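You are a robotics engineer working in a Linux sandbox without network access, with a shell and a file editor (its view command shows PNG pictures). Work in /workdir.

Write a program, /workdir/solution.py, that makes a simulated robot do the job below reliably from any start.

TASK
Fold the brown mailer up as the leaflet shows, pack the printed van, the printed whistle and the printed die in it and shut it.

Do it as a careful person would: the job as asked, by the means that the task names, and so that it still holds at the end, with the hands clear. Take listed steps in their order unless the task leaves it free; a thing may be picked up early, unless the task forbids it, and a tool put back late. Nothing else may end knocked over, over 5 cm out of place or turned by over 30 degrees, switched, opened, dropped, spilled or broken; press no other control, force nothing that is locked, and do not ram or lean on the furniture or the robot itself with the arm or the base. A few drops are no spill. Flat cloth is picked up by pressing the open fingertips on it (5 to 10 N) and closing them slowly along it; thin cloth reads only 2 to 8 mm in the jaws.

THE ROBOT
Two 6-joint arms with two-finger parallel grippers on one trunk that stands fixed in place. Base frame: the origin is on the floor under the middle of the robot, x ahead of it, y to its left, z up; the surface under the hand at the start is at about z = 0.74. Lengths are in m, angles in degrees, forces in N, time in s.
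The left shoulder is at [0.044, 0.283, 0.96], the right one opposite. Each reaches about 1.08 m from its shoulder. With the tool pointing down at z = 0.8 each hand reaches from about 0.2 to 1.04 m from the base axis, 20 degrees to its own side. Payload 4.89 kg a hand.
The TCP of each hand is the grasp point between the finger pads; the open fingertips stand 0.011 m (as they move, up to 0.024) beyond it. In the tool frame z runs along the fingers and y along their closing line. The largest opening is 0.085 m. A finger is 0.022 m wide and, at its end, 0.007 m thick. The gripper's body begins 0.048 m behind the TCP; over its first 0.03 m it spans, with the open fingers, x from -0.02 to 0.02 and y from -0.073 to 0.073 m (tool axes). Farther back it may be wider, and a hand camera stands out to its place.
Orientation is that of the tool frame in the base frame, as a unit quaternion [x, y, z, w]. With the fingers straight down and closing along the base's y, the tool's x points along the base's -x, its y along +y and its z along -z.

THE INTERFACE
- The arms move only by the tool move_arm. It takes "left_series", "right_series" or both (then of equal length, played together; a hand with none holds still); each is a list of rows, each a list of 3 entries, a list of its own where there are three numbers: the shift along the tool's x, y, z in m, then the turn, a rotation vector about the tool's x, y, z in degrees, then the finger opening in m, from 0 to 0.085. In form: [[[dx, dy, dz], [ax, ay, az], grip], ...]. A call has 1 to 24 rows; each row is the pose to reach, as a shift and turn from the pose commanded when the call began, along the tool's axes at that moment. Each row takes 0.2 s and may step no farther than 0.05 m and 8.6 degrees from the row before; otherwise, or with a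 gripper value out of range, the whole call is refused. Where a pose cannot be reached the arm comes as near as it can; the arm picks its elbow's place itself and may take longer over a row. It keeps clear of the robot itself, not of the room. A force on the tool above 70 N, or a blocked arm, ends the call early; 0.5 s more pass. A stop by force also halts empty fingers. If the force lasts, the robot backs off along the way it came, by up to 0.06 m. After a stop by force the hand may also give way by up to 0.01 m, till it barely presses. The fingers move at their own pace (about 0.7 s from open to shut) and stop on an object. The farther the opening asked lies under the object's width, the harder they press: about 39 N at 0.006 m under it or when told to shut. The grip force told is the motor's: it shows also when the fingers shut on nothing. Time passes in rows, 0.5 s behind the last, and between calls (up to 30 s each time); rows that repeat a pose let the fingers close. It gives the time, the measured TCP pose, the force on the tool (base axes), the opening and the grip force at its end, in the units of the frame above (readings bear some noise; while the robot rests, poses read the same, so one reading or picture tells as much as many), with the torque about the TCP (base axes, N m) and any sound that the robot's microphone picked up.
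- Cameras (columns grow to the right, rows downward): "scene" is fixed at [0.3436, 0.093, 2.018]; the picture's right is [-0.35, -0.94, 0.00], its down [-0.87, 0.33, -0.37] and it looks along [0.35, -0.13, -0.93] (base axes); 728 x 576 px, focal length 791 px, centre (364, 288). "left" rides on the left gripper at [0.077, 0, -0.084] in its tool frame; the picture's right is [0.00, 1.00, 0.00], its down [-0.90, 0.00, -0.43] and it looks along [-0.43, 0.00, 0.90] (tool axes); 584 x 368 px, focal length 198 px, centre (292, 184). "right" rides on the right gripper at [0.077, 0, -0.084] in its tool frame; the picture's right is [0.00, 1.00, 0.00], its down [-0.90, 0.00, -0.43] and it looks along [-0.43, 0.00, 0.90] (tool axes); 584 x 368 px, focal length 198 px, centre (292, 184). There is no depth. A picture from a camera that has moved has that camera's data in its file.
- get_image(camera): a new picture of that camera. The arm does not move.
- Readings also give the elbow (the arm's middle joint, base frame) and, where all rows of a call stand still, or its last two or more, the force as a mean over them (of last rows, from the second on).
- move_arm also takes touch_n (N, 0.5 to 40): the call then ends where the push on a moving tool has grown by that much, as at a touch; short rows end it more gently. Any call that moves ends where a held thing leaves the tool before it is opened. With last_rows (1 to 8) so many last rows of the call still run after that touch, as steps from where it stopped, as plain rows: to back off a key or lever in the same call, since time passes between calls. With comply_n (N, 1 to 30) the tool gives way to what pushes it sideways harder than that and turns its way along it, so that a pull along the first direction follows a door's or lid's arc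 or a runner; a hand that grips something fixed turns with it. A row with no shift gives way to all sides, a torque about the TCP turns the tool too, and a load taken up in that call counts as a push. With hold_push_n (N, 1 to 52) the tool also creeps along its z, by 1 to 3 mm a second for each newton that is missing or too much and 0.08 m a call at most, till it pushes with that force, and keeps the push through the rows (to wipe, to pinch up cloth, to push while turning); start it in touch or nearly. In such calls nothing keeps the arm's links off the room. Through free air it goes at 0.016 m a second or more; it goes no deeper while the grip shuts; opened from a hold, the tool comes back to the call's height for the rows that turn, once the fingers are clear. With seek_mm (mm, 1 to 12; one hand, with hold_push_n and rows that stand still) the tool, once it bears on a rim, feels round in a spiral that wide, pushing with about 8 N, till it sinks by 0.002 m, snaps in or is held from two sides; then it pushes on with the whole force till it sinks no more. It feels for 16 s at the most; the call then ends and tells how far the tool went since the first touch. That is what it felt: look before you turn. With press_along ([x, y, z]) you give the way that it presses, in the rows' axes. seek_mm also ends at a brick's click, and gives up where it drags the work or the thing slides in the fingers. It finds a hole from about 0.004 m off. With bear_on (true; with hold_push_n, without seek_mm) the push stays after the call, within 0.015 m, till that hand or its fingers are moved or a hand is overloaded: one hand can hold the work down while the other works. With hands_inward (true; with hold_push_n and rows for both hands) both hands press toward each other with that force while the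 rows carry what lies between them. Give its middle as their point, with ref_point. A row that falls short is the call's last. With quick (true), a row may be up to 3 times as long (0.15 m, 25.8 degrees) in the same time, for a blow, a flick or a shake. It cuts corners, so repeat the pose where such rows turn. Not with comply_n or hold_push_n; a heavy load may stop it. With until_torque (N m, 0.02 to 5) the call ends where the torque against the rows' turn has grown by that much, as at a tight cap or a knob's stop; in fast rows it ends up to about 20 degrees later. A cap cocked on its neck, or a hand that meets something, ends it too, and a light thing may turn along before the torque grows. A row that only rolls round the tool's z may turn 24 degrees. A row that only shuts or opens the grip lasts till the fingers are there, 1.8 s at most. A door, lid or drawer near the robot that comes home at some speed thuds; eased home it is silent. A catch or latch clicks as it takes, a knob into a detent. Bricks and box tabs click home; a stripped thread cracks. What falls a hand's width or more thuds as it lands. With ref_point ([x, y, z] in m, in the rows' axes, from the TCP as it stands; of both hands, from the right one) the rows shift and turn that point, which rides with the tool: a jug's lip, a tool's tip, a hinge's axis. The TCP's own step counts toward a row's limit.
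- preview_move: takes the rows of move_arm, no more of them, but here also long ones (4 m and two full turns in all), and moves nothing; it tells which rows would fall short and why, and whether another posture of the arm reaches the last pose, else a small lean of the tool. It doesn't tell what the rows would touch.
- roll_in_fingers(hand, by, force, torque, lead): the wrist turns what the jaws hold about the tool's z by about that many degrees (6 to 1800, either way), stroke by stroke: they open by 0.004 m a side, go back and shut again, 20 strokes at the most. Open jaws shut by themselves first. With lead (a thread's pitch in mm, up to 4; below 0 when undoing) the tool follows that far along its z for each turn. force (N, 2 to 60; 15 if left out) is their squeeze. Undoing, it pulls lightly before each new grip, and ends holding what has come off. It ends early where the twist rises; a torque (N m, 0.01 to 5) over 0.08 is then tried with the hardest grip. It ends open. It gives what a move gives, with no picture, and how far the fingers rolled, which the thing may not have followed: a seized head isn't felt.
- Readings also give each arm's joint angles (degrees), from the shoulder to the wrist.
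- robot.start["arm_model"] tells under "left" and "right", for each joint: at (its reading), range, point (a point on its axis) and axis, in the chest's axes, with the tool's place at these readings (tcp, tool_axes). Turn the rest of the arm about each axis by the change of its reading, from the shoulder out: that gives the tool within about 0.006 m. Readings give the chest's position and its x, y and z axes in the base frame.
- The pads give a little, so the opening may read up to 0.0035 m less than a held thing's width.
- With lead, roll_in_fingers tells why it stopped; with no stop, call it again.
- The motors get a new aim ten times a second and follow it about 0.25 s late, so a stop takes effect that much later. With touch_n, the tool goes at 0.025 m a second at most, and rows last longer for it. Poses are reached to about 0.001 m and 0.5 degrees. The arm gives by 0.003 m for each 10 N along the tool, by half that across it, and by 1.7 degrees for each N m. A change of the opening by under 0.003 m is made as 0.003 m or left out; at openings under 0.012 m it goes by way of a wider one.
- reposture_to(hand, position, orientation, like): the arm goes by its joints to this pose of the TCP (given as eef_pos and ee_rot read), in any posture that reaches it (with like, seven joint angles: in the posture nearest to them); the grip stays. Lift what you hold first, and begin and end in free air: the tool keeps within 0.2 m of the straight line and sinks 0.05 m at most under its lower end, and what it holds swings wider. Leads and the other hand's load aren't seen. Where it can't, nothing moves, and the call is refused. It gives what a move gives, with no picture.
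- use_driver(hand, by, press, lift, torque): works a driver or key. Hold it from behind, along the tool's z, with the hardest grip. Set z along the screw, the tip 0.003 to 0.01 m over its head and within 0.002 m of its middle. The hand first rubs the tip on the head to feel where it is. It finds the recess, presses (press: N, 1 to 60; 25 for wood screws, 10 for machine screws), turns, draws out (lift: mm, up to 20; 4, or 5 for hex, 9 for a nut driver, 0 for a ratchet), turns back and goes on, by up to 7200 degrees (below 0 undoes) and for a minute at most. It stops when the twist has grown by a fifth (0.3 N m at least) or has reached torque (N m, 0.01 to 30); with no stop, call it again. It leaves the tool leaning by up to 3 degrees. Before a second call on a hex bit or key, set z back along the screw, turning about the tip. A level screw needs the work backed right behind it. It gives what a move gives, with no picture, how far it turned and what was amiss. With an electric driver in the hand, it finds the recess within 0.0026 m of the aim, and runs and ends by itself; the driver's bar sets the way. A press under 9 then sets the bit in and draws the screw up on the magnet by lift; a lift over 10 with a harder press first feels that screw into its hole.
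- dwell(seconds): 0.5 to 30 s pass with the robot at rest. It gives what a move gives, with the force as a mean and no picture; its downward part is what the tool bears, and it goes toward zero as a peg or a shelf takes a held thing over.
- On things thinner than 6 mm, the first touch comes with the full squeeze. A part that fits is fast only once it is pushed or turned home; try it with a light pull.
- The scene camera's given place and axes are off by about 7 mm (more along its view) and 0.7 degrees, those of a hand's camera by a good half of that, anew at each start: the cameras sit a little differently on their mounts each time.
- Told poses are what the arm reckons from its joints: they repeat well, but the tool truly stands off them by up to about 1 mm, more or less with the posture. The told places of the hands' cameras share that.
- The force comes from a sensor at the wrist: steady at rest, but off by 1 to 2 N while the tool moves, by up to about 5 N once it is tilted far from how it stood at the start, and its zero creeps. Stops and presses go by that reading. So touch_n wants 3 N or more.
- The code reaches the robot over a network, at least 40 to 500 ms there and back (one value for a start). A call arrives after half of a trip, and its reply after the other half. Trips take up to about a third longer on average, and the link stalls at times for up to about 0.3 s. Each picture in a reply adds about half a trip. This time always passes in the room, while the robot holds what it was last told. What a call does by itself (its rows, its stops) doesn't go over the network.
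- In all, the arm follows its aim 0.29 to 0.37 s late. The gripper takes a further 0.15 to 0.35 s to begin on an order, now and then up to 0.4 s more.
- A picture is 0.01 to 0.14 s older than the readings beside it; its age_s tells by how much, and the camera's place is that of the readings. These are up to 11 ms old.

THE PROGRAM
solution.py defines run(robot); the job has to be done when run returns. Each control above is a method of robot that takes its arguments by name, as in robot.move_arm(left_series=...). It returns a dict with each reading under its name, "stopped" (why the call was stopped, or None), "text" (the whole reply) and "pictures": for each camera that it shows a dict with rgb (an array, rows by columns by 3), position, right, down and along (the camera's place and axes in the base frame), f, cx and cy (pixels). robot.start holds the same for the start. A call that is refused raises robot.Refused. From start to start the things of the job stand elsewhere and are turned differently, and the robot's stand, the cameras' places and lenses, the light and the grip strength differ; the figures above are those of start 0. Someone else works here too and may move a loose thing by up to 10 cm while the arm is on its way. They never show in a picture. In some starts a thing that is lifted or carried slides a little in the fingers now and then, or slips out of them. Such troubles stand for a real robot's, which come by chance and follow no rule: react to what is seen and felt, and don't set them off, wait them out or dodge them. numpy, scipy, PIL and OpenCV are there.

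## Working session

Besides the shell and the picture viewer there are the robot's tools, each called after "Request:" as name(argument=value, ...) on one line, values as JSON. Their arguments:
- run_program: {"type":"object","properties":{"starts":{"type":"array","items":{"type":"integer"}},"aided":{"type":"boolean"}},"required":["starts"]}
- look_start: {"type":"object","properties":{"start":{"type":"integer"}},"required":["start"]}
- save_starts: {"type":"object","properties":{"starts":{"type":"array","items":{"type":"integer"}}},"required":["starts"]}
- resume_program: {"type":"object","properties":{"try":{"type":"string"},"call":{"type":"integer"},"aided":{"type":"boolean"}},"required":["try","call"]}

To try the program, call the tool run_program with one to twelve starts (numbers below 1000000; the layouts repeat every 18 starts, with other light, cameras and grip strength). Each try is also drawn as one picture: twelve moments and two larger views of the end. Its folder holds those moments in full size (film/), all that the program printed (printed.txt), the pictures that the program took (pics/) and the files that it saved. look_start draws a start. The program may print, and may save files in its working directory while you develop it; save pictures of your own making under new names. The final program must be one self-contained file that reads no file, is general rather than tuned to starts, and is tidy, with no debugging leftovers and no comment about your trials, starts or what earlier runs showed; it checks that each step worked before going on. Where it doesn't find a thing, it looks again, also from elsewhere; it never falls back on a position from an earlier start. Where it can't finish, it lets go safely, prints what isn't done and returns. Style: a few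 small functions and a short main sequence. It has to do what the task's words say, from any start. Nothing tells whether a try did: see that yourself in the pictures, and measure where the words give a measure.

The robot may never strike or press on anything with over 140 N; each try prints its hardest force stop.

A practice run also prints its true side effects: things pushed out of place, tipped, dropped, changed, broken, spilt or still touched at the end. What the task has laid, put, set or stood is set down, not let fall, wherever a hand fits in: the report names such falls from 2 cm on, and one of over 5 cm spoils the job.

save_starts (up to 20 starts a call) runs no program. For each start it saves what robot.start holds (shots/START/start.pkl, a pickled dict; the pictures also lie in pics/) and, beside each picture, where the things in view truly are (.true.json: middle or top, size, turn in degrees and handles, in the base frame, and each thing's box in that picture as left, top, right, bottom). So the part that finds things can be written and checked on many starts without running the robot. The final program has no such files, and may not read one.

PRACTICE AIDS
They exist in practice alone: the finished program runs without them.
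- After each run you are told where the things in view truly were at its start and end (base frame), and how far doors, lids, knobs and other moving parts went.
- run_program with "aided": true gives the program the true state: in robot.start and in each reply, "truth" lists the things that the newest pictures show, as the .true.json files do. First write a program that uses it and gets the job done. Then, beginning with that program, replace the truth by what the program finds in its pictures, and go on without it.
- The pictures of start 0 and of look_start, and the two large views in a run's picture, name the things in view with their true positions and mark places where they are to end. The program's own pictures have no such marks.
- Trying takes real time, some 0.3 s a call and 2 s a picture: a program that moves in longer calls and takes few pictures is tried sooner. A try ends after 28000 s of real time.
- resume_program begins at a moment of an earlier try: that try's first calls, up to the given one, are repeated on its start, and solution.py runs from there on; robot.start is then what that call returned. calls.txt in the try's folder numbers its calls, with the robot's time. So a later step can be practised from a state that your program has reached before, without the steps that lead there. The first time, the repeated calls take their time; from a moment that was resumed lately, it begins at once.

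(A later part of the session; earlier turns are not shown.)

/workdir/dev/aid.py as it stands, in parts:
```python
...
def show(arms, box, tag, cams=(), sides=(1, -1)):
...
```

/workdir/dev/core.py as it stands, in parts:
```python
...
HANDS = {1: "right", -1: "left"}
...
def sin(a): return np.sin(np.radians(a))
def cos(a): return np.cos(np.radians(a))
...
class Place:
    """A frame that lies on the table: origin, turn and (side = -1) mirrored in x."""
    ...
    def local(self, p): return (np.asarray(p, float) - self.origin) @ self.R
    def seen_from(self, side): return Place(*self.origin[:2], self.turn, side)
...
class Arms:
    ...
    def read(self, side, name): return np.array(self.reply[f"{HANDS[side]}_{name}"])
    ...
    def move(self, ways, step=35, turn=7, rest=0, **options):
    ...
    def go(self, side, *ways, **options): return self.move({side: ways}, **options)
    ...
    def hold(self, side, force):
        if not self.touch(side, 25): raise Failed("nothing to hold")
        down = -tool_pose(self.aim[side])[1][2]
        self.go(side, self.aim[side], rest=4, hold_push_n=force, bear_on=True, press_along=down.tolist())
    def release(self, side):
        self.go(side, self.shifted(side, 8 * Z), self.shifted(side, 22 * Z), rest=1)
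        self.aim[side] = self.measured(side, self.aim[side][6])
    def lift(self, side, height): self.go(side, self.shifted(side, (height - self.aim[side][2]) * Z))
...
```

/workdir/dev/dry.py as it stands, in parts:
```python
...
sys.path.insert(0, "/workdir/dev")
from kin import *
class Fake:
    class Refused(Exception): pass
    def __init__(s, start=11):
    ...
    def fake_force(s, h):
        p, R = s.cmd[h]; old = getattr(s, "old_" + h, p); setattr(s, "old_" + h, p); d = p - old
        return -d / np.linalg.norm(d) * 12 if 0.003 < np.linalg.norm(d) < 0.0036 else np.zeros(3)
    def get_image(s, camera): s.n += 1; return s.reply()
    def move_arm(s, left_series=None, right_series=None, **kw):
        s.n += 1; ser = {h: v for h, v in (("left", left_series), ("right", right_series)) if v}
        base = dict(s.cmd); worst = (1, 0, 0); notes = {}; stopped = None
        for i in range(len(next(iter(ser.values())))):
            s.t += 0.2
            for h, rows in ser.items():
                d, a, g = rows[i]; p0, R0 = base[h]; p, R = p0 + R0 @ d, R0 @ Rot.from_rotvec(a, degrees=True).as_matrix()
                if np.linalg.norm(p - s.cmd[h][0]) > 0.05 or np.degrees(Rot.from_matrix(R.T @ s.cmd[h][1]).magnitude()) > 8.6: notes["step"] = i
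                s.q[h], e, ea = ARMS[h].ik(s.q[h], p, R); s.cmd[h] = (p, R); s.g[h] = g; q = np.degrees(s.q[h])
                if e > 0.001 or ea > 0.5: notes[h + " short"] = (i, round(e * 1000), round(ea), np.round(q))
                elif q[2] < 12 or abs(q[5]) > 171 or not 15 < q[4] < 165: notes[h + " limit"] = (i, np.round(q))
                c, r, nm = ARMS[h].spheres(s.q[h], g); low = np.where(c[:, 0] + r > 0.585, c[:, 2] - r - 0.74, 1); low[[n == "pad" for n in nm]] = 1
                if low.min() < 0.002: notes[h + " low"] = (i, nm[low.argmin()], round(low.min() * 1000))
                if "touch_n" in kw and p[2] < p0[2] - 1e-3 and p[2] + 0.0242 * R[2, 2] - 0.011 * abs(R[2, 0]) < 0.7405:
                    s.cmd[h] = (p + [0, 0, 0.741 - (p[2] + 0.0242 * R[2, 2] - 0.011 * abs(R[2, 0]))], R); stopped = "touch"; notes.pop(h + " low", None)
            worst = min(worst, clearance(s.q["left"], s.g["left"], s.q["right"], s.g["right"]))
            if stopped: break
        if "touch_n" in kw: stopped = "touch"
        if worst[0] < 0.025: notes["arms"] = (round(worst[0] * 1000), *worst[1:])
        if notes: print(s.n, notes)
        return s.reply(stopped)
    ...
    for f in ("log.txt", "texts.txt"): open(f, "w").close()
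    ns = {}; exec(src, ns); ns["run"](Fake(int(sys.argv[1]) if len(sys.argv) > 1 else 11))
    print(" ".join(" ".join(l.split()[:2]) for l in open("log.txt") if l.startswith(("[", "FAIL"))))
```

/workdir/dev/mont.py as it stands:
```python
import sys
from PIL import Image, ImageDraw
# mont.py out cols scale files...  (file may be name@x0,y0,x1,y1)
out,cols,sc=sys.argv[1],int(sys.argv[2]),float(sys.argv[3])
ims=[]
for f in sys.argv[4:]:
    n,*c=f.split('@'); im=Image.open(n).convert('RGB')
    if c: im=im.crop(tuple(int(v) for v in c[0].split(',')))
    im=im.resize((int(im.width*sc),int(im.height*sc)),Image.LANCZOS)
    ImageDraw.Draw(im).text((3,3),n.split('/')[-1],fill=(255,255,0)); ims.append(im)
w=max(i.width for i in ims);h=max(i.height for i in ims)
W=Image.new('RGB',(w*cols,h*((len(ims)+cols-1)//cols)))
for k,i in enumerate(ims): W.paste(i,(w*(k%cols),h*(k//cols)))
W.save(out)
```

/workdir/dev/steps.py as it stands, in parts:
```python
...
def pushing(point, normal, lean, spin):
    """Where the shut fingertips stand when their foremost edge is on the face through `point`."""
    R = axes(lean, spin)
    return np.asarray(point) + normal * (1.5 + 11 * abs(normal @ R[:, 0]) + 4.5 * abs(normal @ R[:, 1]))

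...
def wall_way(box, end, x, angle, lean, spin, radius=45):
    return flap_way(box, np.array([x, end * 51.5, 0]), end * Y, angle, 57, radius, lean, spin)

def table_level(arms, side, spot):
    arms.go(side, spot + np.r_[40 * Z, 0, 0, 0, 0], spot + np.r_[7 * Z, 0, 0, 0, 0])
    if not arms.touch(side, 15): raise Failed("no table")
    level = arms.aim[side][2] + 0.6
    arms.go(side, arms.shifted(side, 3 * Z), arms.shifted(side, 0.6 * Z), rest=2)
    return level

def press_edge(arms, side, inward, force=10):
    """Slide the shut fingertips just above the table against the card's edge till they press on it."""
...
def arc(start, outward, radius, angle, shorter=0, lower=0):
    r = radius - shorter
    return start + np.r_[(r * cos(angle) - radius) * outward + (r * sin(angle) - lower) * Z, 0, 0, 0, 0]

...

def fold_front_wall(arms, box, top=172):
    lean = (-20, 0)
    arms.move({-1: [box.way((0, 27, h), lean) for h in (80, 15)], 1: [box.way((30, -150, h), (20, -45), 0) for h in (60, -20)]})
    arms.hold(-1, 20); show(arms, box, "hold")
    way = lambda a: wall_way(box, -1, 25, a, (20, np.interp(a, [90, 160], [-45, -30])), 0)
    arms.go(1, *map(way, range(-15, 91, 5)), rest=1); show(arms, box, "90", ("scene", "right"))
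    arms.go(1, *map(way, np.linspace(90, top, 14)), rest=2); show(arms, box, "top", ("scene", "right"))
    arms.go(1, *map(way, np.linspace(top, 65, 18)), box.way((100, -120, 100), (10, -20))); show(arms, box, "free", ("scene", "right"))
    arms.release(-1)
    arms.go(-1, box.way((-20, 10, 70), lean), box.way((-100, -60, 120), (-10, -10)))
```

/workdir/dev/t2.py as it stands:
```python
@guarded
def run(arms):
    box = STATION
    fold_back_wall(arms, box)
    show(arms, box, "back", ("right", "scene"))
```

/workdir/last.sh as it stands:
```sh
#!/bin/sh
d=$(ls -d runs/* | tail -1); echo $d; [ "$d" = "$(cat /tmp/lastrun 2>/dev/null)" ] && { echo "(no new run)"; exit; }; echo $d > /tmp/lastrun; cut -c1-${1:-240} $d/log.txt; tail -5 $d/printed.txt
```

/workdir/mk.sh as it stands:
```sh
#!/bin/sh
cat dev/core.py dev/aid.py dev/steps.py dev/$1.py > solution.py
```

View /workdir/v/a.png

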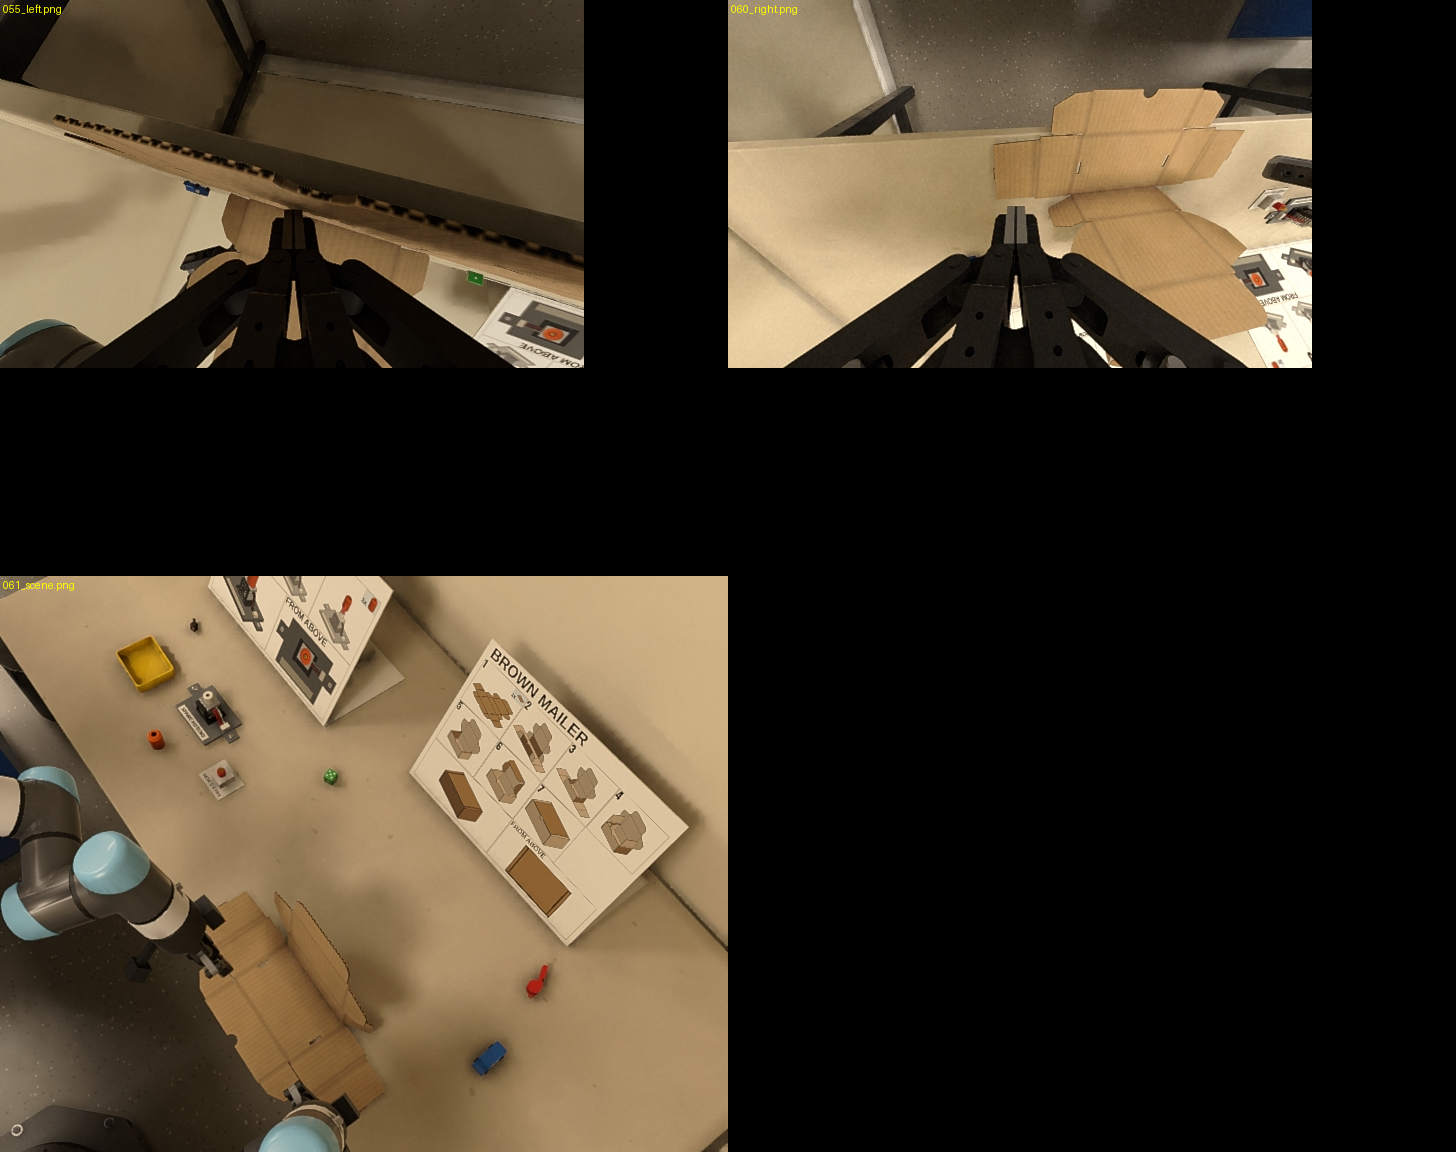

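```bash
cd /workdir && cat > dev/model.py <<'E'
import numpy as np, cv2
from scipy.spatial.transform import Rotation
def Rm(v): return Rotation.from_rotvec(np.asarray(v, float), degrees=True).as_matrix()
# name: parent, pivot (x, y), axis, outline
P = {"floor": (None, None, None, [(-83, -51.5), (83, -51.5), (83, 51.5), (-83, 51.5)]),
     "fw": ("floor", (0, -51.5), (-1, 0), [(-80, -51.5), (80, -51.5), (80, -108.5), (-80, -108.5)]),
     "bw": ("floor", (0, 51.5), (1, 0), [(-80, 51.5), (80, 51.5), (80, 109.5), (-80, 109.5)]),
     "l": ("bw", (0, 109.5), (1, 0), [(-72, 109.5), (72, 109.5), (72, 209), (-72, 209)]),
     "tf": ("l", (0, 209), (1, 0), [(-66.5, 209), (66.5, 209), (66.5, 245), (50, 260.5), (-50, 260.5), (-66.5, 245)])}
for s, k in ((1, "r"), (-1, "l")):
    m = lambda pts: [(s * x, y) for x, y in pts]
    P[k + "fe"] = ("fw", (s * 80, 0), (0, -s), m([(80, -54.5), (126.5, -55.5), (126.5, -91), (101, -105), (80, -107)]))
    P[k + "be"] = ("bw", (s * 80, 0), (0, -s), m([(80, 54.5), (126.5, 55.5), (126.5, 92), (101, 106), (80, 108)]))
    P[k + "ow"] = ("floor", (s * 83.3, 0), (0, -s), m([(83.3, -53), (141.3, -53), (141.3, 53), (83.3, 53)]))
    P[k + "wt"] = (k + "ow", (s * 141.3, 0), (0, -s), m([(141.3, -51), (148.1, -51), (148.1, 51), (141.3, 51)]))
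    P[k + "iw"] = (k + "wt", (s * 148.1, 0), (0, -s), m([(148.1, -49), (204.5, -46), (204.5, 46), (148.1, 49)]))
    P[k + "lw"] = ("l", (s * 72, 0), (0, -s), m([(72, 111.5), (80, 113.5), (90, 119.5), (100, 128), (110, 140), (119.5, 153), (119.5, 186), (72, 202)]))
def frames(ang):
    F = {"floor": (np.eye(3), np.array([0, 0, 1.5]))}
    for n, (par, piv, ax, _) in P.items():
        if par is None: continue
        R0, t0 = F[par]; R = Rm(np.r_[ax, 0] * (ang.get(n) or 0)); p = np.r_[piv, 0.]
        F[n] = (R0 @ R, t0 + R0 @ (p - R @ p))
    return F
def distances(pts, ang):
    out = {}
    for n, (R, t) in frames(ang).items():
        if n in ang and ang[n] is None: continue
        q = (pts - t) @ R; poly = np.array(P[n][3], np.float32)
        d = np.array([max(0, -cv2.pointPolygonTest(poly, (float(a), float(b)), True)) for a, b in q[:, :2]])
        out[n] = np.hypot(d, q[:, 2]) - 1.5
    return out
E
python - <<'E'
d=open('/workdir/dev/dry.py').read()
d=d.replace("from kin import *","from kin import *\nimport model\nns = {}")
d=d.replace("    ns = {}; exec","    exec")
d=d.replace('''                if "touch_n" in kw and p[2]''','''                if ns.get("STATE"):
                    pts = ns["STATE"]["box"].seen_from(1).local((c - [0, 0, 0.74]) @ ns["TO_BASE"] * 1000); keep = np.array([n not in ("fore", "w1", "w2") for n in nm])
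                    for pn, dist in model.distances(pts[keep], ns["STATE"]).items():
                        dist = dist - r[keep] * 1000; names = np.array(nm)[keep]
                        if pn == "floor" or ns["STATE"].get(pn, 0) == 0: dist[(names == "pad") | (names == "finger")] = 9
                        key = h[0] + ">" + pn
                        if dist.min() < min(1, notes.get(key, (0, 9))[1]): notes[key] = (i, round(dist.min()), str(names[dist.argmin()]))
                if "touch_n" in kw and p[2]''')
d=d.replace("0.003 < np.linalg.norm(d) < 0.0036","0.0025 < np.linalg.norm(d) < 0.0036")
d=d.replace('''        if notes: print(s.n, notes)''','''        if notes: print(s.n, str(notes).replace("'", "").replace("array", "").replace("  ", " "))''')
open('/workdir/dev/dry.py','w').write(d)
a=open('/workdir/dev/aid.py').read()
a+='''STATE = {}
def expect(box, **k): STATE.update(k, box=box)
'''
open('/workdir/dev/aid.py','w').write(a)
s=open('/workdir/dev/steps.py').read()
s=s[:s.index("def fold_front_wall")]+'''def fold_front_wall(arms, box, top=170):
    lean = (-22, 0)
    expect(box, bw=84, l=-2, lbe=-34, rbe=-34, fw=None, lfe=None, rfe=None)
    arms.move({-1: [box.way((-60, 0, 120), lean), box.way((0, 20, 70), lean), box.way((0, 20, 15), lean)], 1: [box.way((30, -150, h), (20, -45), 0) for h in (60, -20)]})
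    arms.hold(-1, 20); show(arms, box, "hold")
    way = lambda a: wall_way(box, -1, 25, a, (20, np.interp(a, [90, 160], [-45, -30])), 0)
    arms.go(1, *map(way, range(-15, 91, 5)), rest=1); show(arms, box, "90", ("scene",))
    arms.go(1, *map(way, np.linspace(90, top, 14)), rest=2); show(arms, box, "top", ("scene",))
    arms.go(1, *map(way, np.linspace(top, 65, 18)), box.way((100, -120, 100), (10, -20))); show(arms, box, "free", ("scene",))
    expect(box, fw=84, lfe=-34, rfe=-34)
    arms.release(-1)
    arms.go(-1, box.way((0, 0, 70), lean), box.way((-100, -20, 130), (-10, -10)))

def ear_way(box, end, angle):
    """The shut fingers low behind an ear that stands at `angle` to its wall (end: -1 front, 1 back)."""
    along, normal = np.array([cos(angle), -end * sin(angle), 0]), np.array([sin(angle), end * cos(angle), 0])
    keys = [-60, 0, 45, 90, 130, 175]
    if end > 0:
        lean = np.interp(angle, keys, [40, 40, 35, 25, 20, 12]), np.interp(angle, keys, [15, 10, 0, -12, -25, -28])
        spin = np.interp(angle, keys, [90, 90, 90, 70, 30, 0])
    else:
        lean = np.interp(angle, keys, [10, 15, 22, 25, 22, 15]), np.interp(angle, keys, [-20, -20, -15, 0, 12, 18])
        spin = np.interp(angle, keys, [0, 0, 45, 90, 90, 90]) * 0
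    point = np.array([80, end * 53, 15]) + along * np.interp(angle, [20, 60], [39, 34])
    return box.way(pushing(point, normal, lean, spin), lean, spin)

def fold_ears(arms, box, top=172):
    side = box.side; k = "r" if side > 0 else "l"
    lean = (-17, -8)
    arms.move({-side: [box.way((-10, 0, h), lean) for h in (130, 15)], side: [box.way((150, -110, 120), (10, -10))]})
    arms.hold(-side, 15); show(arms, box, "hold")
    for end in (-1, 1):
        name = k + ("fe" if end < 0 else "be")
        first = ear_way(box, end, -60)
        arms.go(side, box.way((170, end * 70, 70), (30, 0), 45 + 45 * end), first + np.r_[box.R @ (35, end * 10, 30), 0, 0, 0, 0], first, rest=1); show(arms, box, "behind")
        expect(box, **{name: None})
        arms.go(side, *[ear_way(box, end, a) for a in range(-50, 91, 10)], rest=1); show(arms, box, "90", ("scene",))
        arms.go(side, *[ear_way(box, end, a) for a in np.linspace(100, top, 9)], rest=2); show(arms, box, "top", ("scene", HANDS[side]))
        arms.go(side, *[ear_way(box, end, a) for a in np.linspace(top, 60, 12)], box.way((140, end * 20, 50), (30, 0), 45 + 45 * end)); show(arms, box, "free", ("scene", HANDS[side]))
        expect(box, **{name: 88})
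    arms.release(-side)
    arms.move({-side: [box.way((-10, -5, 90), lean), box.way((-150, -60, 150), (-10, -10))], side: [box.way((170, -60, 150), (10, -10))]})
'''
open('/workdir/dev/steps.py','w').write(s)
open('/workdir/dev/t3.py','w').write('''@guarded
def run(arms):
    box = Place(81, 643)
    fold_front_wall(arms, box)
    for side in HANDS:
        fold_ears(arms, box.seen_from(side))
    show(arms, box, "ears", ("right", "left", "scene"))
''')
E
./mk.sh t3 && python dev/dry.py; tail -4 runs/023_start11/calls.txt | cut -c1-150
```

```text
6 {arms: (15, cam, link)}
8 {arms: (15, cam, link)}
18 {arms: (-15, link, link)}
21 {arms: (-15, link, link)}
27 {r>rfe: (7, -8, knuckle), arms: (-21, link, link)}
30 {r>rfe: (9, -7, knuckle), arms: (-21, link, link)}
37 {r>rfe: (0, -6, link)}
42 {arms: (-15, link, link)}
45 {arms: (-15, link, link)}
51 {l>lfe: (7, -8, knuckle), arms: (-21, link, link)}
54 {l>lfe: (9, -7, knuckle), arms: (-21, link, link)}
[3] hold [4] 90 [6] top [8] free [14] hold [15] behind [16] 90 [18] top [21] free [24] behind [25] 90 [27] top [31] free [38] hold [39] behind [40] 90 [42] top [45] free [48] behind [49] 90 [51] top [55] free [59] ears
47 80.1 s move_arm
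48 81.5 s move_arm
49 81.5 s get_image
50 81.6 s get_image
```

```bash
cd /workdir && python - <<'E'
s=open('/workdir/dev/steps.py').read()
s=s.replace("for end in (-1, 1):\n        name","for end in (1, -1):\n        name")
s=s.replace("lean = (-17, -8)","lean = (-18, -5)").replace("[box.way((-10, 0, h), lean) for h in (130, 15)]","[box.way((-28, -8, h), lean, -90) for h in (130, 15)]").replace("box.way((-10, -5, 90), lean)","box.way((-28, -8, 90), lean, -90)")
s=s.replace("np.interp(angle, keys, [-20, -20, -15, 0, 12, 18])","np.interp(angle, keys, [-20, -20, -15, -5, 5, 12])").replace("[10, 15, 22, 25, 22, 15]","[10, 15, 22, 25, 20, 10]")
s=s.replace("side: [box.way((150, -110, 120), (10, -10))]","side: [box.way((190, -40, 120), (20, -10))]")
open('/workdir/dev/steps.py','w').write(s)
E
./mk.sh t3 && python dev/dry.py
```

```text
6 {arms: (15, cam, link)}
8 {arms: (15, cam, link)}
13 {l>fw: (0, -11, link)}
14 {l>fw: (4, -2, link)}
28 {arms: (24, palm, link)}
31 {arms: (24, palm, link)}
37 {r>fw: (0, -11, link)}
38 {r>fw: (4, -2, link)}
52 {arms: (24, link, palm)}
55 {arms: (24, link, palm)}
[3] hold [4] 90 [6] top [8] free [14] hold [15] behind [16] 90 [18] top [22] free [25] behind [26] 90 [28] top [31] free [38] hold [39] behind [40] 90 [42] top [46] free [49] behind [50] 90 [52] top [55] free [59] ears
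```

```bash
cd /workdir && sed -i 's/lean = (-18, -5)/lean = (-18, 0)/; s/box.way((-28, -8, h), lean, -90)/box.way((-28, 0, h), lean, -55)/; s/box.way((-28, -8, 90), lean, -90)/box.way((-28, 0, 90), lean, -55)/' dev/steps.py && ./mk.sh t3 && python dev/dry.py
```

```text
6 {arms: (15, cam, link)}
8 {arms: (15, cam, link)}
28 {arms: (24, link, link)}
31 {arms: (24, link, link)}
37 {r>rbe: (0, -11, link)}
38 {r>rbe: (4, -1, link)}
52 {arms: (24, link, link)}
55 {arms: (24, link, link)}
[3] hold [4] 90 [6] top [8] free [14] hold [15] behind [16] 90 [18] top [22] free [25] behind [26] 90 [28] top [31] free [38] hold [39] behind [40] 90 [42] top [46] free [49] behind [50] 90 [52] top [55] free [59] ears
```

```bash
cd /workdir && sed -i 's/lean = (-18, 0)/lean = (-14, 0)/; s/(-28, 0, h), lean, -55/(-23, 0, h), lean, -65/; s/(-28, 0, 90), lean, -55/(-23, 0, 90), lean, -65/' dev/steps.py && ./mk.sh t3 && python dev/dry.py
```

```text
6 {arms: (15, cam, link)}
8 {arms: (15, cam, link)}
12 {l>l: (14, 1, link)}
13 {l>l: (0, -3, link), l>llw: (0, -1, link)}
14 {l>l: (0, -1, link), l>llw: (4, 1, link)}
18 {arms: (15, palm, link)}
21 {arms: (15, palm, link)}
28 {arms: (15, palm, link)}
31 {arms: (15, palm, link)}
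34 {l>l: (0, 0, link)}
36 {r>l: (14, 1, link)}
37 {r>l: (0, -3, link), r>rlw: (0, -1, link)}
38 {r>l: (0, -1, link), r>rlw: (4, 1, link)}
42 {arms: (15, link, palm)}
45 {arms: (15, link, palm)}
52 {arms: (15, link, palm)}
55 {arms: (15, link, palm)}
58 {r>l: (0, 0, link)}
[3] hold [4] 90 [6] top [8] free [14] hold [15] behind [16] 90 [18] top [22] free [25] behind [26] 90 [28] top [31] free [38] hold [39] behind [40] 90 [42] top [46] free [49] behind [50] 90 [52] top [55] free [59] ears
```

Request:
resume_program(try="023_start11", call=48, aided=true)

```text
start 11: the program ran to its end; ended at 204 s after 62 calls; force stops 0; side effects: none; picture: runs/024_start11/film.png
truly, at the start (base frame, m): brown mailer middle [0.763, 0.027, 0.741], turned -89.0 degrees; printed van middle [0.847, -0.341, 0.75], turned -175.0 degrees; brown mailer inside top [0.767, 0.027, 0.743], turned -89.0 degrees; printed whistle middle [0.988, -0.289, 0.748], turned -148.0 degrees; printed die middle [0.934, 0.219, 0.75], turned 23.0 degrees; brown mailer left front ear middle [0.682, 0.128, 0.741], turned to -0.0 degrees (shut 90.0, open 0.0); brown mailer left inner wall middle [0.759, 0.204, 0.741], turned to -0.0 degrees (shut 90.0, open 0.0); brown mailer left wall top middle [0.76, 0.172, 0.741], turned to -0.0 degrees (shut 90.0, open 0.0); nozzle middle [0.775, 0.335, 0.761], turned -90.0 degrees; brown mailer left outer wall middle [0.761, 0.14, 0.741], turned to -0.0 degrees (shut 90.0, open 0.0); nozzle holder middle [0.771, 0.335, 0.749], turned -90.0 degrees; brown mailer right inner wall middle [0.768, -0.149, 0.741], turned to -0.0 degrees (shut 90.0, open 0.0); brown mailer front wall middle [0.683, 0.025, 0.741], turned to 0.0 degrees (shut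 90.0, open 0.0); brown mailer right wall top middle [0.767, -0.118, 0.741], turned to -0.0 degrees (shut 90.0, open 0.0); brown mailer left back ear middle [0.84, 0.132, 0.741], turned to 0.0 degrees (shut 90.0, open 0.0); silicone sock middle [0.715, 0.47, 0.757], turned 0.0 degrees
truly, at the end (base frame, m): brown mailer middle [0.647, -0.081, 0.741], turned -90.0 degrees; printed van middle [0.847, -0.341, 0.75], turned -175.0 degrees; brown mailer inside top [0.651, -0.081, 0.743], turned -90.0 degrees; printed whistle middle [0.988, -0.289, 0.748], turned -148.0 degrees; printed die middle [0.934, 0.219, 0.75], turned 23.0 degrees; brown mailer right front ear middle [0.608, -0.16, 0.775], turned to 91.4 degrees (shut 90.0, open 0.0); brown mailer left front ear middle [0.608, -0.001, 0.775], turned to 91.1 degrees (shut 90.0, open 0.0); brown mailer left inner wall middle [0.647, 0.096, 0.742], turned to -0.0 degrees (shut 90.0, open 0.0); brown mailer right wall top middle [0.647, -0.226, 0.742], turned to 0.0 degrees (shut 90.0, open 0.0); brown mailer right inner wall middle [0.647, -0.257, 0.742], turned to -0.0 degrees (shut 90.0, open 0.0); brown mailer left wall top middle [0.647, 0.064, 0.742], turned to 0.0 degrees (shut 90.0, open 0.0); brown mailer right lid wing middle [0.741, -0.174, 0.841], turned to 0.0 degrees (shut 90.0, open 0.0); brown mailer right outer wall middle [0.647, -0.193, 0.742], turned to 0.0 degrees (shut 90.0, open 0.0); brown mailer right back ear middle [0.688, -0.162, 0.776], turned to 86.8 degrees (shut 90.0, open 0.0); brown mailer left lid wing middle [0.74, 0.013, 0.841], turned to 0.1 degrees (shut 90.0, open 0.0); brown mailer left outer wall middle [0.647, 0.032, 0.742], turned to 0.0 degrees (shut 90.0, open 0.0)
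truly, parts that move: brown mailer left front ear turns from 90 (shut) to 0 (open) degrees: -0 at the start, -54.2 to 170.7 on the way, 91.1 at the end; brown mailer left inner wall turns from 90 (shut) to 0 (open) degrees: -0 at the start, -0 to -0 on the way, -0 at the end; brown mailer left wall top turns from 90 (shut) to 0 (open) degrees: -0 at the start, -0 to -0 on the way, 0 at the end; brown mailer left outer wall turns from 90 (shut) to 0 (open) degrees: -0 at the start, -0 to -0 on the way, 0 at the end; brown mailer right inner wall turns from 90 (shut) to 0 (open) degrees: -0 at the start, -0 to -0 on the way, -0 at the end; brown mailer front wall turns from 90 (shut) to 0 (open) degrees: 0 at the start, 0 to 154.3 on the way, 71.5 at the end; brown mailer right wall top turns from 90 (shut) to 0 (open) degrees: -0 at the start, -0 to -0 on the way, 0 at the end; brown mailer left back ear turns from 90 (shut) to 0 (open) degrees: 0 at the start, -34.5 to 159.1 on the way, 85.3 at the end
```

```bash
cd /workdir && ./last.sh 200
```

```text
runs/024_start11
[3] hold t=87.4 |r [  30. -150.  -20.] e=[-0.1  0.2 -0. ] F=[-0. -1.  1.] w=0.0 |l [ 0. 20.  3.] e=[0. 0. 0.] F=[-2. -5. 19.] w=0.0 
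[4] 90 t=92.9 |r [ 25. -62.  47.] e=[ 0.3 -0.6  0.1] F=[-1. -5. -2.] w=0.0 |l [ 0. 21.  3.] e=[0.2 1.4 0.2] F=[-1. -2. 18.] w=0.0 
      bw=78 fw=85 lbe=-32 l=-2 rbe=-32 tf=-1? | [0.646, -0.081, 0.741] -90.0 0 
[6] top t=97.0 |r [ 25. -10.  22.] e=[-0.1 -1.2  6.4] F=[ 1. -9. 16.] w=0.0 |l [ 0. 22.  3.] e=[0.  2.2 0. ] F=[-0.  2. 19.] w=0.0 
      bw=78 fw=154 lbe=-32 lfe=-54 l=-2 rbe=-32 rfe=-54 tf=-1? | [0.647, -0.081, 0.741] -90.0 0 
[8] free t=102.3 |r [ 100. -120.  100.] e=[-0.4 -0.2 -0.4] F=[-1. -0.  0.] w=0.0 |l [ 0. 22.  3.] e=[0.1 2.2 0. ] F=[-1.  1. 19.] w=0.0 
      bw=78 fw=81 lbe=-32 lfe=-27 l=-2 rbe=-32 rfe=-27 tf=-1? | [0.647, -0.081, 0.741] -90.0 0 
[14] hold t=112.6 |r [190. -40. 120.] e=[-0.3  0.   0.2] F=[-1. -1.  1.] w=0.0 |l [-23.   0.   5.] e=[0. 0. 0.] F=[-1. -3. 14.] w=0.0 
[15] behind t=117.5 |r [89. 93. 15.] e=[-0.2  0.1  0.4] F=[0. 1. 1.] w=0.0 |l [-23.   0.   5.] e=[-0.2  0.1  0. ] F=[-1. -3. 14.] w=0.0 
[16] 90 t=122.3 |r [92. 19. 15.] e=[0.1 0.3 0.3] F=[1. 0. 1.] w=0.0 |l [-23.   1.   5.] e=[-0.1  0.2 -0. ] F=[-2. -3. 16.] w=0.0 
      bw=84 fw=81 lbe=-32 lfe=-27 l=-2? rbe=88 rfe=-27 tf=-1? | [0.646, -0.081, 0.741] -90.0 0 
[18] top t=127.2 |r [48. 37. 15.] e=[ 0.3  0.2 -0.1] F=[ 0. -2.  1.] w=0.0 |l [-23.   1.   5.] e=[-0.   0.3  0. ] F=[-1. -3. 14.] w=0.0 
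      bw=78 fw=81 lbe=-32 lfe=-27 l=-2 rbe=162 rfe=-27 tf=-1? | [0.646, -0.081, 0.741] -90.0 0 
[22] free t=134.0 |r [140.  20.  50.] e=[ 0.3 -0.1 -0.1] F=[ 0. -0.  0.] w=0.0 |l [-23.   1.   5.] e=[0.  0.5 0. ] F=[-2. -3. 14.] w=0.0 
      bw=78 fw=81 lbe=-32 lfe=-27 l=-2? rbe=87 rfe=-27 tf=-1? | [0.647, -0.081, 0.741] -90.0 0 
[25] behind t=139.2 |r [ 90. -92.  15.] e=[-0.4  0.1 -0. ] F=[-0. -1.  1.] w=0.0 |l [-23.   1.   5.] e=[-0.   0.5 -0. ] F=[-2. -2. 14.] w=0.0 
[26] 90 t=143.1 |r [ 86. -19.  15.] e=[ 0.3 -0.3 -0.1] F=[ 2. -1.  0.] w=0.0 |l [-23.   1.   5.] e=[0.1 0.7 0. ] F=[-1. -3. 14.] w=0.0 
      bw=78 fw=85 lbe=-32 lfe=-27 l=-2 rbe=87 rfe=94 tf=-1? | [0.647, -0.081, 0.741] -90.0 0 
[28] top t=146.2 |r [ 49. -35.  15.] e=[0.6 0.2 0.2] F=[1. 1. 1.] w=0.0 |l [-23.   1.   5.] e=[0.1 0.7 0. ] F=[-1. -2. 14.] w=0.0 
      bw=78 fw=71 lbe=-32 lfe=-27 l=-2 rbe=87 rfe=171 tf=-1? | [0.647, -0.081, 0.741] -90.0 0 
[31] free t=149.9 |r [140. -20.  50.] e=[ 0.1 -0.4  0.1] F=[-0.  0.  1.] w=0.0 |l [-23.   1.   5.] e=[0.2 0.8 0. ] F=[-1. -2. 14.] w=0.0 
      bw=78 fw=71 lbe=-32? lfe=-27 l=-2 rbe=87 rfe=91 tf=-1? | [0.647, -0.081, 0.741] -90.0 0 
[38] hold t=161.7 |r [23.  1.  5.] e=[0. 0. 0.] F=[ 1. -4. 17.] w=0.0 |l [-189.  -40.  121.] e=[ 0.8 -0.1  0.8] F=[-0.  0.  1.] w=0.0 
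[39] behind t=166.7 |r [23.  1.  5.] e=[-0.1  0.2  0. ] F=[ 0. -4. 15.] w=0.0 |l [-89.  93.  17.] e=[0.6 0.2 1.8] F=[-1.  0.  2.] w=0.0 
[40] 90 t=171.6 |r [23.  1.  5.] e=[-0.1  0.3  0. ] F=[ 1. -2. 15.] w=0.0 |l [-92.  19.  16.] e=[0.6 0.1 0.9] F=[-2.  1.  1.] w=0.0 
      bw=86 fw=71 lbe=90 lfe=-27 l=-2? rbe=87 rfe=91 tf=-1? | [0.647, -0.08, 0.741] -90.0 0 
[42] top t=176.4 |r [23.  1.  5.] e=[-0.1  0.4  0. ] F=[ 0. -2. 15.] w=0.0 |l [-47.  38.  17.] e=[1.  0.6 1.6] F=[-2. -0.  1.] w=0.0 
      bw=68 fw=71 lbe=159 lfe=-27 l=-2 rbe=87 rfe=91 tf=-1? | [0.647, -0.08, 0.741] -90.0 0 
[46] free t=183.2 |r [23.  1.  5.] e=[-0.1  0.4  0. ] F=[ 1. -2. 15.] w=0.0 |l [-139.   20.   51.] e=[ 0.9 -0.   0.8] F=[-0.  0.  2.] w=0.0 
      bw=68 fw=71 lbe=85 lfe=-27 l=-2? rbe=87 rfe=91 tf=-1? | [0.647, -0.08, 0.741] -90.0 0 
[49] behind t=188.3 |r [23.  1.  5.] e=[-0.1  0.5  0. ] F=[ 0. -2. 14.] w=0.0 |l [-89. -92.  15.] e=[0.8 0.5 0.2] F=[-0.  0.  1.] w=0.0 
[50] 90 t=192.2 |r [23.  1.  5.] e=[-0.3  0.5  0. ] F=[ 1. -2. 15.] w=0.0 |l [-85. -19.  16.] e=[0.6 0.3 0.7] F=[-2. -0.  1.] w=0.0 
      bw=68 fw=84 lbe=85 lfe=97 l=-2? rbe=87 rfe=91 tf=-1? | [0.647, -0.08, 0.741] -90.0 0 
[52] top t=195.3 |r [23.  1.  5.] e=[-0.3  0.5  0. ] F=[ 1. -2. 15.] w=0.0 |l [-47. -35.  16.] e=[0.7 0.6 1.2] F=[-1.  1.  0.] w=0.0 
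      bw=68 fw=72 lbe=85 lfe=171 l=-2 rbe=87 rfe=91 tf=-1? | [0.647, -0.08, 0.741] -90.0 0 
[55] free t=199.0 |r [23.  1.  5.] e=[-0.3  0.6 -0. ] F=[ 0. -2. 14.] w=0.0 |l [-139.  -20.   51.] e=[ 1.  -0.1  0.9] F=[ 0. -0.  1.] w=0.0 
      bw=68 fw=72 lbe=85 lfe=91 l=-2? rbe=87 rfe=91 tf=-1? | [0.647, -0.08, 0.741] -90.0 0 
[59] ears t=203.9 |r [150. -61. 150.] e=[ 0.  -0.6  0. ] F=[-1. -0.  0.] w=0.0 |l [-169.  -60.  151.] e=[ 0.9 -0.2  0.5] F=[0. 0. 0.] w=0.0 
      bw=68? fw=72? lbe=85? lfe=91 l=-2? rbe=87 rfe=91 tf=-1? | [0.647, -0.081, 0.741] -90.0 0 
```

```bash
cd /workdir && cat >> dev/steps.py <<'E'

def hold_floor(arms, box, force=18):
    """The hand across from box.side stands on the floor of the box."""
    arms.go(-box.side, *[box.way((-20, -3, h), (-14, 0), -60) for h in (130, 15)])
    arms.hold(-box.side, force)

def leave_floor(arms, box):
    arms.release(-box.side)
    arms.go(-box.side, box.way((-20, -3, 100), (-14, 0), -60), box.way((-150, -60, 170), (-10, -10)))

def square_walls(arms, box):
    side = box.side
    back = lambda a: wall_way(box, 1, 45, a, (15, 28), 0)
    front = lambda a: wall_way(box, -1, 45, a, (15, -20), 0)
    arms.go(side, box.way((190, 120, 110), (20, 15)), box.way((60, 125, 50), (15, 28)), *map(back, (50, 60, 70, 80, 90, 90, 90, 70, 50)), box.way((60, 125, 50), (15, 28)), box.way((190, 120, 110), (20, 15)))
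    arms.go(side, box.way((150, -100, 110), (15, -10)), *map(front, (50, 60, 70, 80, 90, 90, 90, 70, 50)), box.way((150, -100, 110), (15, -10)))

def pinch_way(box, inner, radius=36, squeeze=0):
    """The open fingers astride the upright outer wall and the inner wall, which stands `inner` degrees off it."""
    lean = min(50, inner / 2)
    outer_tip = np.array([84.8, 0, 59.5 - radius])
    inner_tip = np.array([76.5, 0, 59.5]) + radius * np.array([-sin(inner), 0, -cos(inner)]) + 1.5 * np.array([-cos(inner), 0, sin(inner)])
    across = np.array([-cos(lean), 0, sin(lean)])
    gap = (inner_tip - outer_tip) @ across
    return box.way(inner_tip - gap / 2 * across, (lean, 0), 0, max(0, gap - squeeze))

def fold_side_wall(arms, box):
    side, out = box.side, box.R @ X; k = "r" if side > 0 else "l"
    expect(box, bw=84, l=-2, fw=81, lbe=88, rbe=88, lfe=90, rfe=90, **{k + n: None for n in ("ow", "wt", "iw")})
    level = table_level(arms, side, box.way((220, -22, 0), spin=90))
    start = press_edge(arms, side, -out, 8)
    arms.go(side, *[arc(start, out, 60, a, a / 30) for a in (2, 5, *range(10, 61, 5))], rest=1); show(arms, box, "raised", ("scene",))
    arms.go(side, *[arc(start, out, 60, a, s) for a, s in ((50, 1), (40, -1), (30, -4), (20, -12))], box.way((235, -10, 25), (20, 0), 60), box.way((225, 0, 15), (50, 0), 0)); show(arms, box, "let", ("scene",))
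    def scoop(a):
        r = np.interp(a, [0, 30, 100], [114, 108, 100])
        return box.way((83.3 + r * cos(a) + 5 * sin(a), 0, max(6, 1.5 + r * sin(a) - 5 * cos(a))), (50, 0))
    arms.go(side, *map(scoop, range(0, 41, 5)), rest=1); show(arms, box, "40", ("scene",))
    arms.go(side, *map(scoop, range(45, 81, 5)), rest=1); show(arms, box, "80", ("scene",))
    arms.go(side, *map(scoop, range(85, 111, 5)), rest=1); show(arms, box, "110", ("scene",))
    arms.go(side, box.way((52, 0, 88), (50, 0)), pinch_way(box, 105), rest=2); show(arms, box, "astride", ("scene", HANDS[side]))
    arms.go(side, *[pinch_way(box, a) for a in range(95, 44, -10)], rest=2); show(arms, box, "45", ("scene", HANDS[side]))
    arms.go(side, *[pinch_way(box, a) for a in range(35, 14, -10)], rest=2); show(arms, box, "15", ("scene", HANDS[side]))
    arms.go(side, pinch_way(box, 5), pinch_way(box, 0), rest=3); show(arms, box, "0", ("scene", HANDS[side]))
    arms.go(side, pinch_way(box, 0, squeeze=10), rest=5); show(arms, box, "shut", ("scene", HANDS[side]))
    arms.go(side, pinch_way(box, 0, squeeze=-20), rest=4); show(arms, box, "open", ("scene", HANDS[side]))
    arms.lift(side, 110); arms.go(side, box.way((170, -60, 150), (10, -10)))
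    expect(box, **{k + n: 90 for n in ("ow", "wt", "iw")})
E
cat > dev/t4.py <<'E'
@guarded
def run(arms):
    box = Place(81, 647)
    expect(box, bw=75, l=-2, fw=75, lbe=88, rbe=88, lfe=90, rfe=90)
    hold_floor(arms, box)
    square_walls(arms, box); show(arms, box, "square", ("scene", "right"))
    fold_side_wall(arms, box)
    leave_floor(arms, box)
    show(arms, box, "side", ("right", "left", "scene"))
E
./mk.sh t4 && python dev/dry.py;  tail -4 runs/024_start11/calls.txt | cut -c1-150
```

```text
4 {r>tf: (16, -16, palm), r>l: (16, -18, palm), r>rlw: (16, -18, palm), r>bw: (18, -6, finger)}
6 {r>fw: (16, -7, finger)}
18 {right low: (1, finger, 2)}
24 {r>rfe: (3, -2, pad), r>rbe: (3, -4, pad)}
27 {r>rfe: (0, 0, pad), r>rbe: (0, -2, pad)}
30 {r>rbe: (2, 0, pad)}
33 {r>rbe: (4, 0, pad), arms: (23, palm, link)}
36 {r>rfe: (0, -3, pad), r>rbe: (0, -5, pad), arms: (24, palm, link)}
39 {arms: (22, palm, link)}
[6] square [13] raised [16] let [18] 40 [20] 80 [22] 110 [24] astride [27] 45 [30] 15 [33] 0 [36] shut [39] open [45] side
107 203.9 s move_arm
108 204.0 s get_image
109 204.1 s get_image
110 204.2 s get_image
```

Request:
resume_program(try="024_start11", call=107, aided=true)

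```text
start 11: the program ran to its end; ended at 282 s after 46 calls; force stops 0; side effects: mailer is still touched; mailer right inner is still touched; picture: runs/025_start11/film.png
truly, at the start (base frame, m): brown mailer middle [0.763, 0.027, 0.741], turned -89.0 degrees; printed van middle [0.847, -0.341, 0.75], turned -175.0 degrees; brown mailer inside top [0.767, 0.027, 0.743], turned -89.0 degrees; printed whistle middle [0.988, -0.289, 0.748], turned -148.0 degrees; printed die middle [0.934, 0.219, 0.75], turned 23.0 degrees; brown mailer left front ear middle [0.682, 0.128, 0.741], turned to -0.0 degrees (shut 90.0, open 0.0); brown mailer left inner wall middle [0.759, 0.204, 0.741], turned to -0.0 degrees (shut 90.0, open 0.0); brown mailer left wall top middle [0.76, 0.172, 0.741], turned to -0.0 degrees (shut 90.0, open 0.0); nozzle middle [0.775, 0.335, 0.761], turned -90.0 degrees; brown mailer left outer wall middle [0.761, 0.14, 0.741], turned to -0.0 degrees (shut 90.0, open 0.0); nozzle holder middle [0.771, 0.335, 0.749], turned -90.0 degrees; brown mailer right inner wall middle [0.768, -0.149, 0.741], turned to -0.0 degrees (shut 90.0, open 0.0); brown mailer front wall middle [0.683, 0.025, 0.741], turned to 0.0 degrees (shut 90.0, open 0.0); brown mailer right wall top middle [0.767, -0.118, 0.741], turned to -0.0 degrees (shut 90.0, open 0.0); brown mailer left back ear middle [0.84, 0.132, 0.741], turned to 0.0 degrees (shut 90.0, open 0.0); silicone sock middle [0.715, 0.47, 0.757], turned 0.0 degrees
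truly, at the end (base frame, m): brown mailer middle [0.648, -0.08, 0.741], turned -90.0 degrees; printed van middle [0.847, -0.341, 0.75], turned -175.0 degrees; brown mailer inside top [0.652, -0.08, 0.743], turned -90.0 degrees; printed whistle middle [0.988, -0.289, 0.748], turned -148.0 degrees; printed die middle [0.934, 0.219, 0.75], turned 23.0 degrees; brown mailer right inner wall middle [0.649, -0.182, 0.795], turned to 111.4 degrees (shut 90.0, open 0.0); brown mailer right outer wall middle [0.649, -0.184, 0.762], turned to 44.0 degrees (shut 90.0, open 0.0); brown mailer right front ear middle [0.615, -0.163, 0.772], turned to 82.4 degrees (shut 90.0, open 0.0); brown mailer right back ear middle [0.681, -0.161, 0.771], turned to 86.9 degrees (shut 90.0, open 0.0); brown mailer right wall top middle [0.649, -0.207, 0.785], turned to 8.6 degrees (shut 90.0, open 0.0); brown mailer front wall middle [0.593, -0.08, 0.77], turned to 81.9 degrees (shut 90.0, open 0.0); brown mailer left front ear middle [0.615, 0.0, 0.772], turned to 91.0 degrees (shut 90.0, open 0.0); brown mailer back wall middle [0.703, -0.08, 0.77], turned to 83.6 degrees (shut 90.0, open 0.0); brown mailer left back ear middle [0.68, 0.002, 0.771], turned to 85.2 degrees (shut 90.0, open 0.0); brown mailer left outer wall middle [0.648, 0.033, 0.742], turned to 0.0 degrees (shut 90.0, open 0.0); brown mailer right lid wing middle [0.719, -0.173, 0.848], turned to 0.0 degrees (shut 90.0, open 0.0)
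truly, parts that move: brown mailer left front ear turns from 90 (shut) to 0 (open) degrees: -0 at the start, -54.2 to 170.7 on the way, 91 at the end; brown mailer left inner wall turns from 90 (shut) to 0 (open) degrees: -0 at the start, -0 to -0 on the way, -0 at the end; brown mailer left wall top turns from 90 (shut) to 0 (open) degrees: -0 at the start, -0 to -0 on the way, 0 at the end; brown mailer left outer wall turns from 90 (shut) to 0 (open) degrees: -0 at the start, -0 to -0 on the way, 0 at the end; brown mailer right inner wall turns from 90 (shut) to 0 (open) degrees: -0 at the start, -0 to 111.4 on the way, 111.4 at the end; brown mailer front wall turns from 90 (shut) to 0 (open) degrees: 0 at the start, 0 to 154.3 on the way, 81.9 at the end; brown mailer right wall top turns from 90 (shut) to 0 (open) degrees: -0 at the start, -0 to 10.5 on the way, 8.6 at the end; brown mailer left back ear turns from 90 (shut) to 0 (open) degrees: 0 at the start, -34.5 to 159.1 on the way, 85.2 at the end
```

```bash
cd /workdir && ./last.sh 330 | sed 's/|l .*w=0.0//; s/lbe=[-0-9?]* //; s/lfe=[-0-9?]* //; s/tf=[-0-9?]* //'
```

```text
runs/025_start11
[6] square t=224.2 |r [151. -99. 110.] e=[0.8 1.  0.2] F=[-0. -1.  1.] w=0.0  
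      bw=84 fw=82 l=-7 rbe=87 rfe=91 | [0.647, -0.081, 0.741] -90.0 0 
   missing 8.0 [0. 0. 0.] [300.8 625.6   0.5]
   missing 7.7 [ 0.3 -0.1 -0.4] [298.7 625.6   0.6]
   missing 7.6 [ 0.4 -0.1 -0.8] [295.5 625.3   0.4]
   missing 2.3 [ 5.7 -0.9 -0.6] [295.5 625.4   0.7]
   missing 2.5 [ 5.5 -0.6 -0.4] [295.5 625.4   0.7]
   missing -0.5 [ 8.5 -0.5 -0.7] [295.  625.6   0.9]
[17] raised t=242.6 |r [181. -21.  53.] e=[1.4 0.4 2. ] F=[ 5. -1.  6.] w=0.0  
      bw=84 fw=82 l=-7 rbe=87 rfe=91 riw=56 rwt=10 | [0.648, -0.08, 0.741] -90.0 0 
[20] let t=249.2 |r [221.   0.  17.] e=[-4.1  0.1  2.4] F=[ 1. -0.  1.] w=0.0  ['the right forearm leant on something, up to 41 N', 'hardest press of base, trunk or arm so far: 41 N']
      bw=84 fw=82 l=-7 rbe=87 rfe=91 riw=25 rwt=1 | [0.648, -0.08, 0.741] -90.0 0 
[22] 40 t=252.1 |r [168.   0.  66.] e=[-0.4  0.  -0.5] F=[ 1. -1.  1.] w=0.0  ['the right forearm leant on something, up to 43 N', 'hardest press of base, trunk or arm so far: 43 N']
      bw=84 fw=82 l=-7 rbe=87 rfe=91 riw=43 row=17 rwt=8 | [0.648, -0.08, 0.741] -90.0 0 
[24] 80 t=254.7 |r [106.   0. 101.] e=[-0.1  0.  -0.6] F=[ 2. -1.  1.] w=0.0  ['hardest press of base, trunk or arm so far: 43 N']
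      bw=84 fw=82 l=-7? rbe=87 rfe=91 riw=48 row=53 rwt=10 | [0.648, -0.08, 0.741] -90.0 0 
[26] 110 t=257.0 |r [54. -0. 97.] e=[-0.2 -0.4 -0.4] F=[ 1. -1.  2.] w=0.0  ['hardest press of base, trunk or arm so far: 43 N']
      bw=84 fw=82 l=-7? rbe=88 rfe=91 riw=49 row=82 rwt=10 | [0.648, -0.08, 0.741] -90.0 0 
[28] astride t=259.2 |r [68.  1. 49.] e=[5.9 0.8 2.5] F=[12. -1. 12.] w=70.7  ['hardest press of base, trunk or arm so far: 43 N']
      bw=84 fw=82 l=-7? rbe=87 rfe=80 riw=84 row=41 rwt=9 | [0.648, -0.08, 0.741] -90.0 0 
[31] 45 t=262.4 |r [68.  1. 29.] e=[1.3 1.  0.7] F=[3. 0. 6.] w=55.7  ['hardest press of base, trunk or arm so far: 43 N']
      bw=84 fw=82 l=-7? rbe=87 rfe=80 riw=97 row=53 rwt=10 | [0.648, -0.08, 0.741] -90.0 0 
[34] 15 t=265.1 |r [77.  1. 25.] e=[1.3 0.9 1.3] F=[ 3. -0.  5.] w=46.7  ['hardest press of base, trunk or arm so far: 43 N']
      bw=84 fw=82 l=-7? rbe=87 rfe=80 riw=106 row=50 rwt=9 | [0.648, -0.08, 0.741] -90.0 0 
[37] 0 t=267.8 |r [82.  1. 24.] e=[1.7 0.9 0.5] F=[ 3. -0.  6.] w=35.2  ['hardest press of base, trunk or arm so far: 43 N']
      bw=84 fw=82 l=-7? rbe=87 rfe=81 riw=111 row=43 rwt=9 | [0.648, -0.08, 0.741] -90.0 0 
[40] shut t=274.7 |r [82.  1. 24.] e=[1.7 0.9 0.8] F=[3. 0. 6.] w=35.2  ['hardest press of base, trunk or arm so far: 43 N']
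      bw=84 fw=82 l=-7? rbe=87 rfe=81 riw=111 row=43 rwt=9 | [0.648, -0.08, 0.741] -90.0 0 
FAILED 43 stopped in row 2 (right hand): the held thing left the tool; the commanded pose is now the measured one [24.8, 46.9, 0.0, 84.0, 136.9, 77.7, -34.8] [11.9, 35.6, 0.0, 98.5, 134.0, 90.3, 12.0]
[43] end t=281.8 |r [81. -0. 27.] e=[0. 0. 0.] F=[-0.  0.  5.] w=35.5  ['hardest press of base, trunk or arm so far: 43 N', 'stopped in row 2 (right hand): the held thing left the tool; the commanded pose is now the measured one']
      bw=84 fw=82 l=-7? rbe=87 rfe=82 riw=111 row=44 rwt=9 | [0.648, -0.08, 0.741] -90.0 0 
```

```bash
cd /workdir && ls runs/025_start11/pics/*.png | tr '\n' ' ' | sed 's#runs/025_start11/pics/##g'; ls runs/025_start11/film; cd runs/025_start11/pics; python ../../../dev/mont.py ../../../v/a.png 3 1.3 $(ls *_right.png | sed -n '2p;3p;5p' | sed 's/$/@120,60,460,330/') $(ls *_scene.png | sed -n '3p;6p;7p' | sed 's/$/@150,280,490,576/')
```

```text
147_scene.png 148_right.png 159_scene.png 162_scene.png 164_scene.png 166_scene.png 168_scene.png 170_scene.png 171_right.png 173_scene.png 174_right.png 176_scene.png 177_right.png 179_scene.png 180_right.png 182_scene.png 183_right.png 185_scene.png 186_left.png 187_right.png 00_80s.png
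01_102s.png
02_118s.png
03_143s.png
04_172s.png
05_192s.png
06_224s.png
07_243s.png
08_255s.png
09_263s.png
10_268s.png
11_282s.png
```

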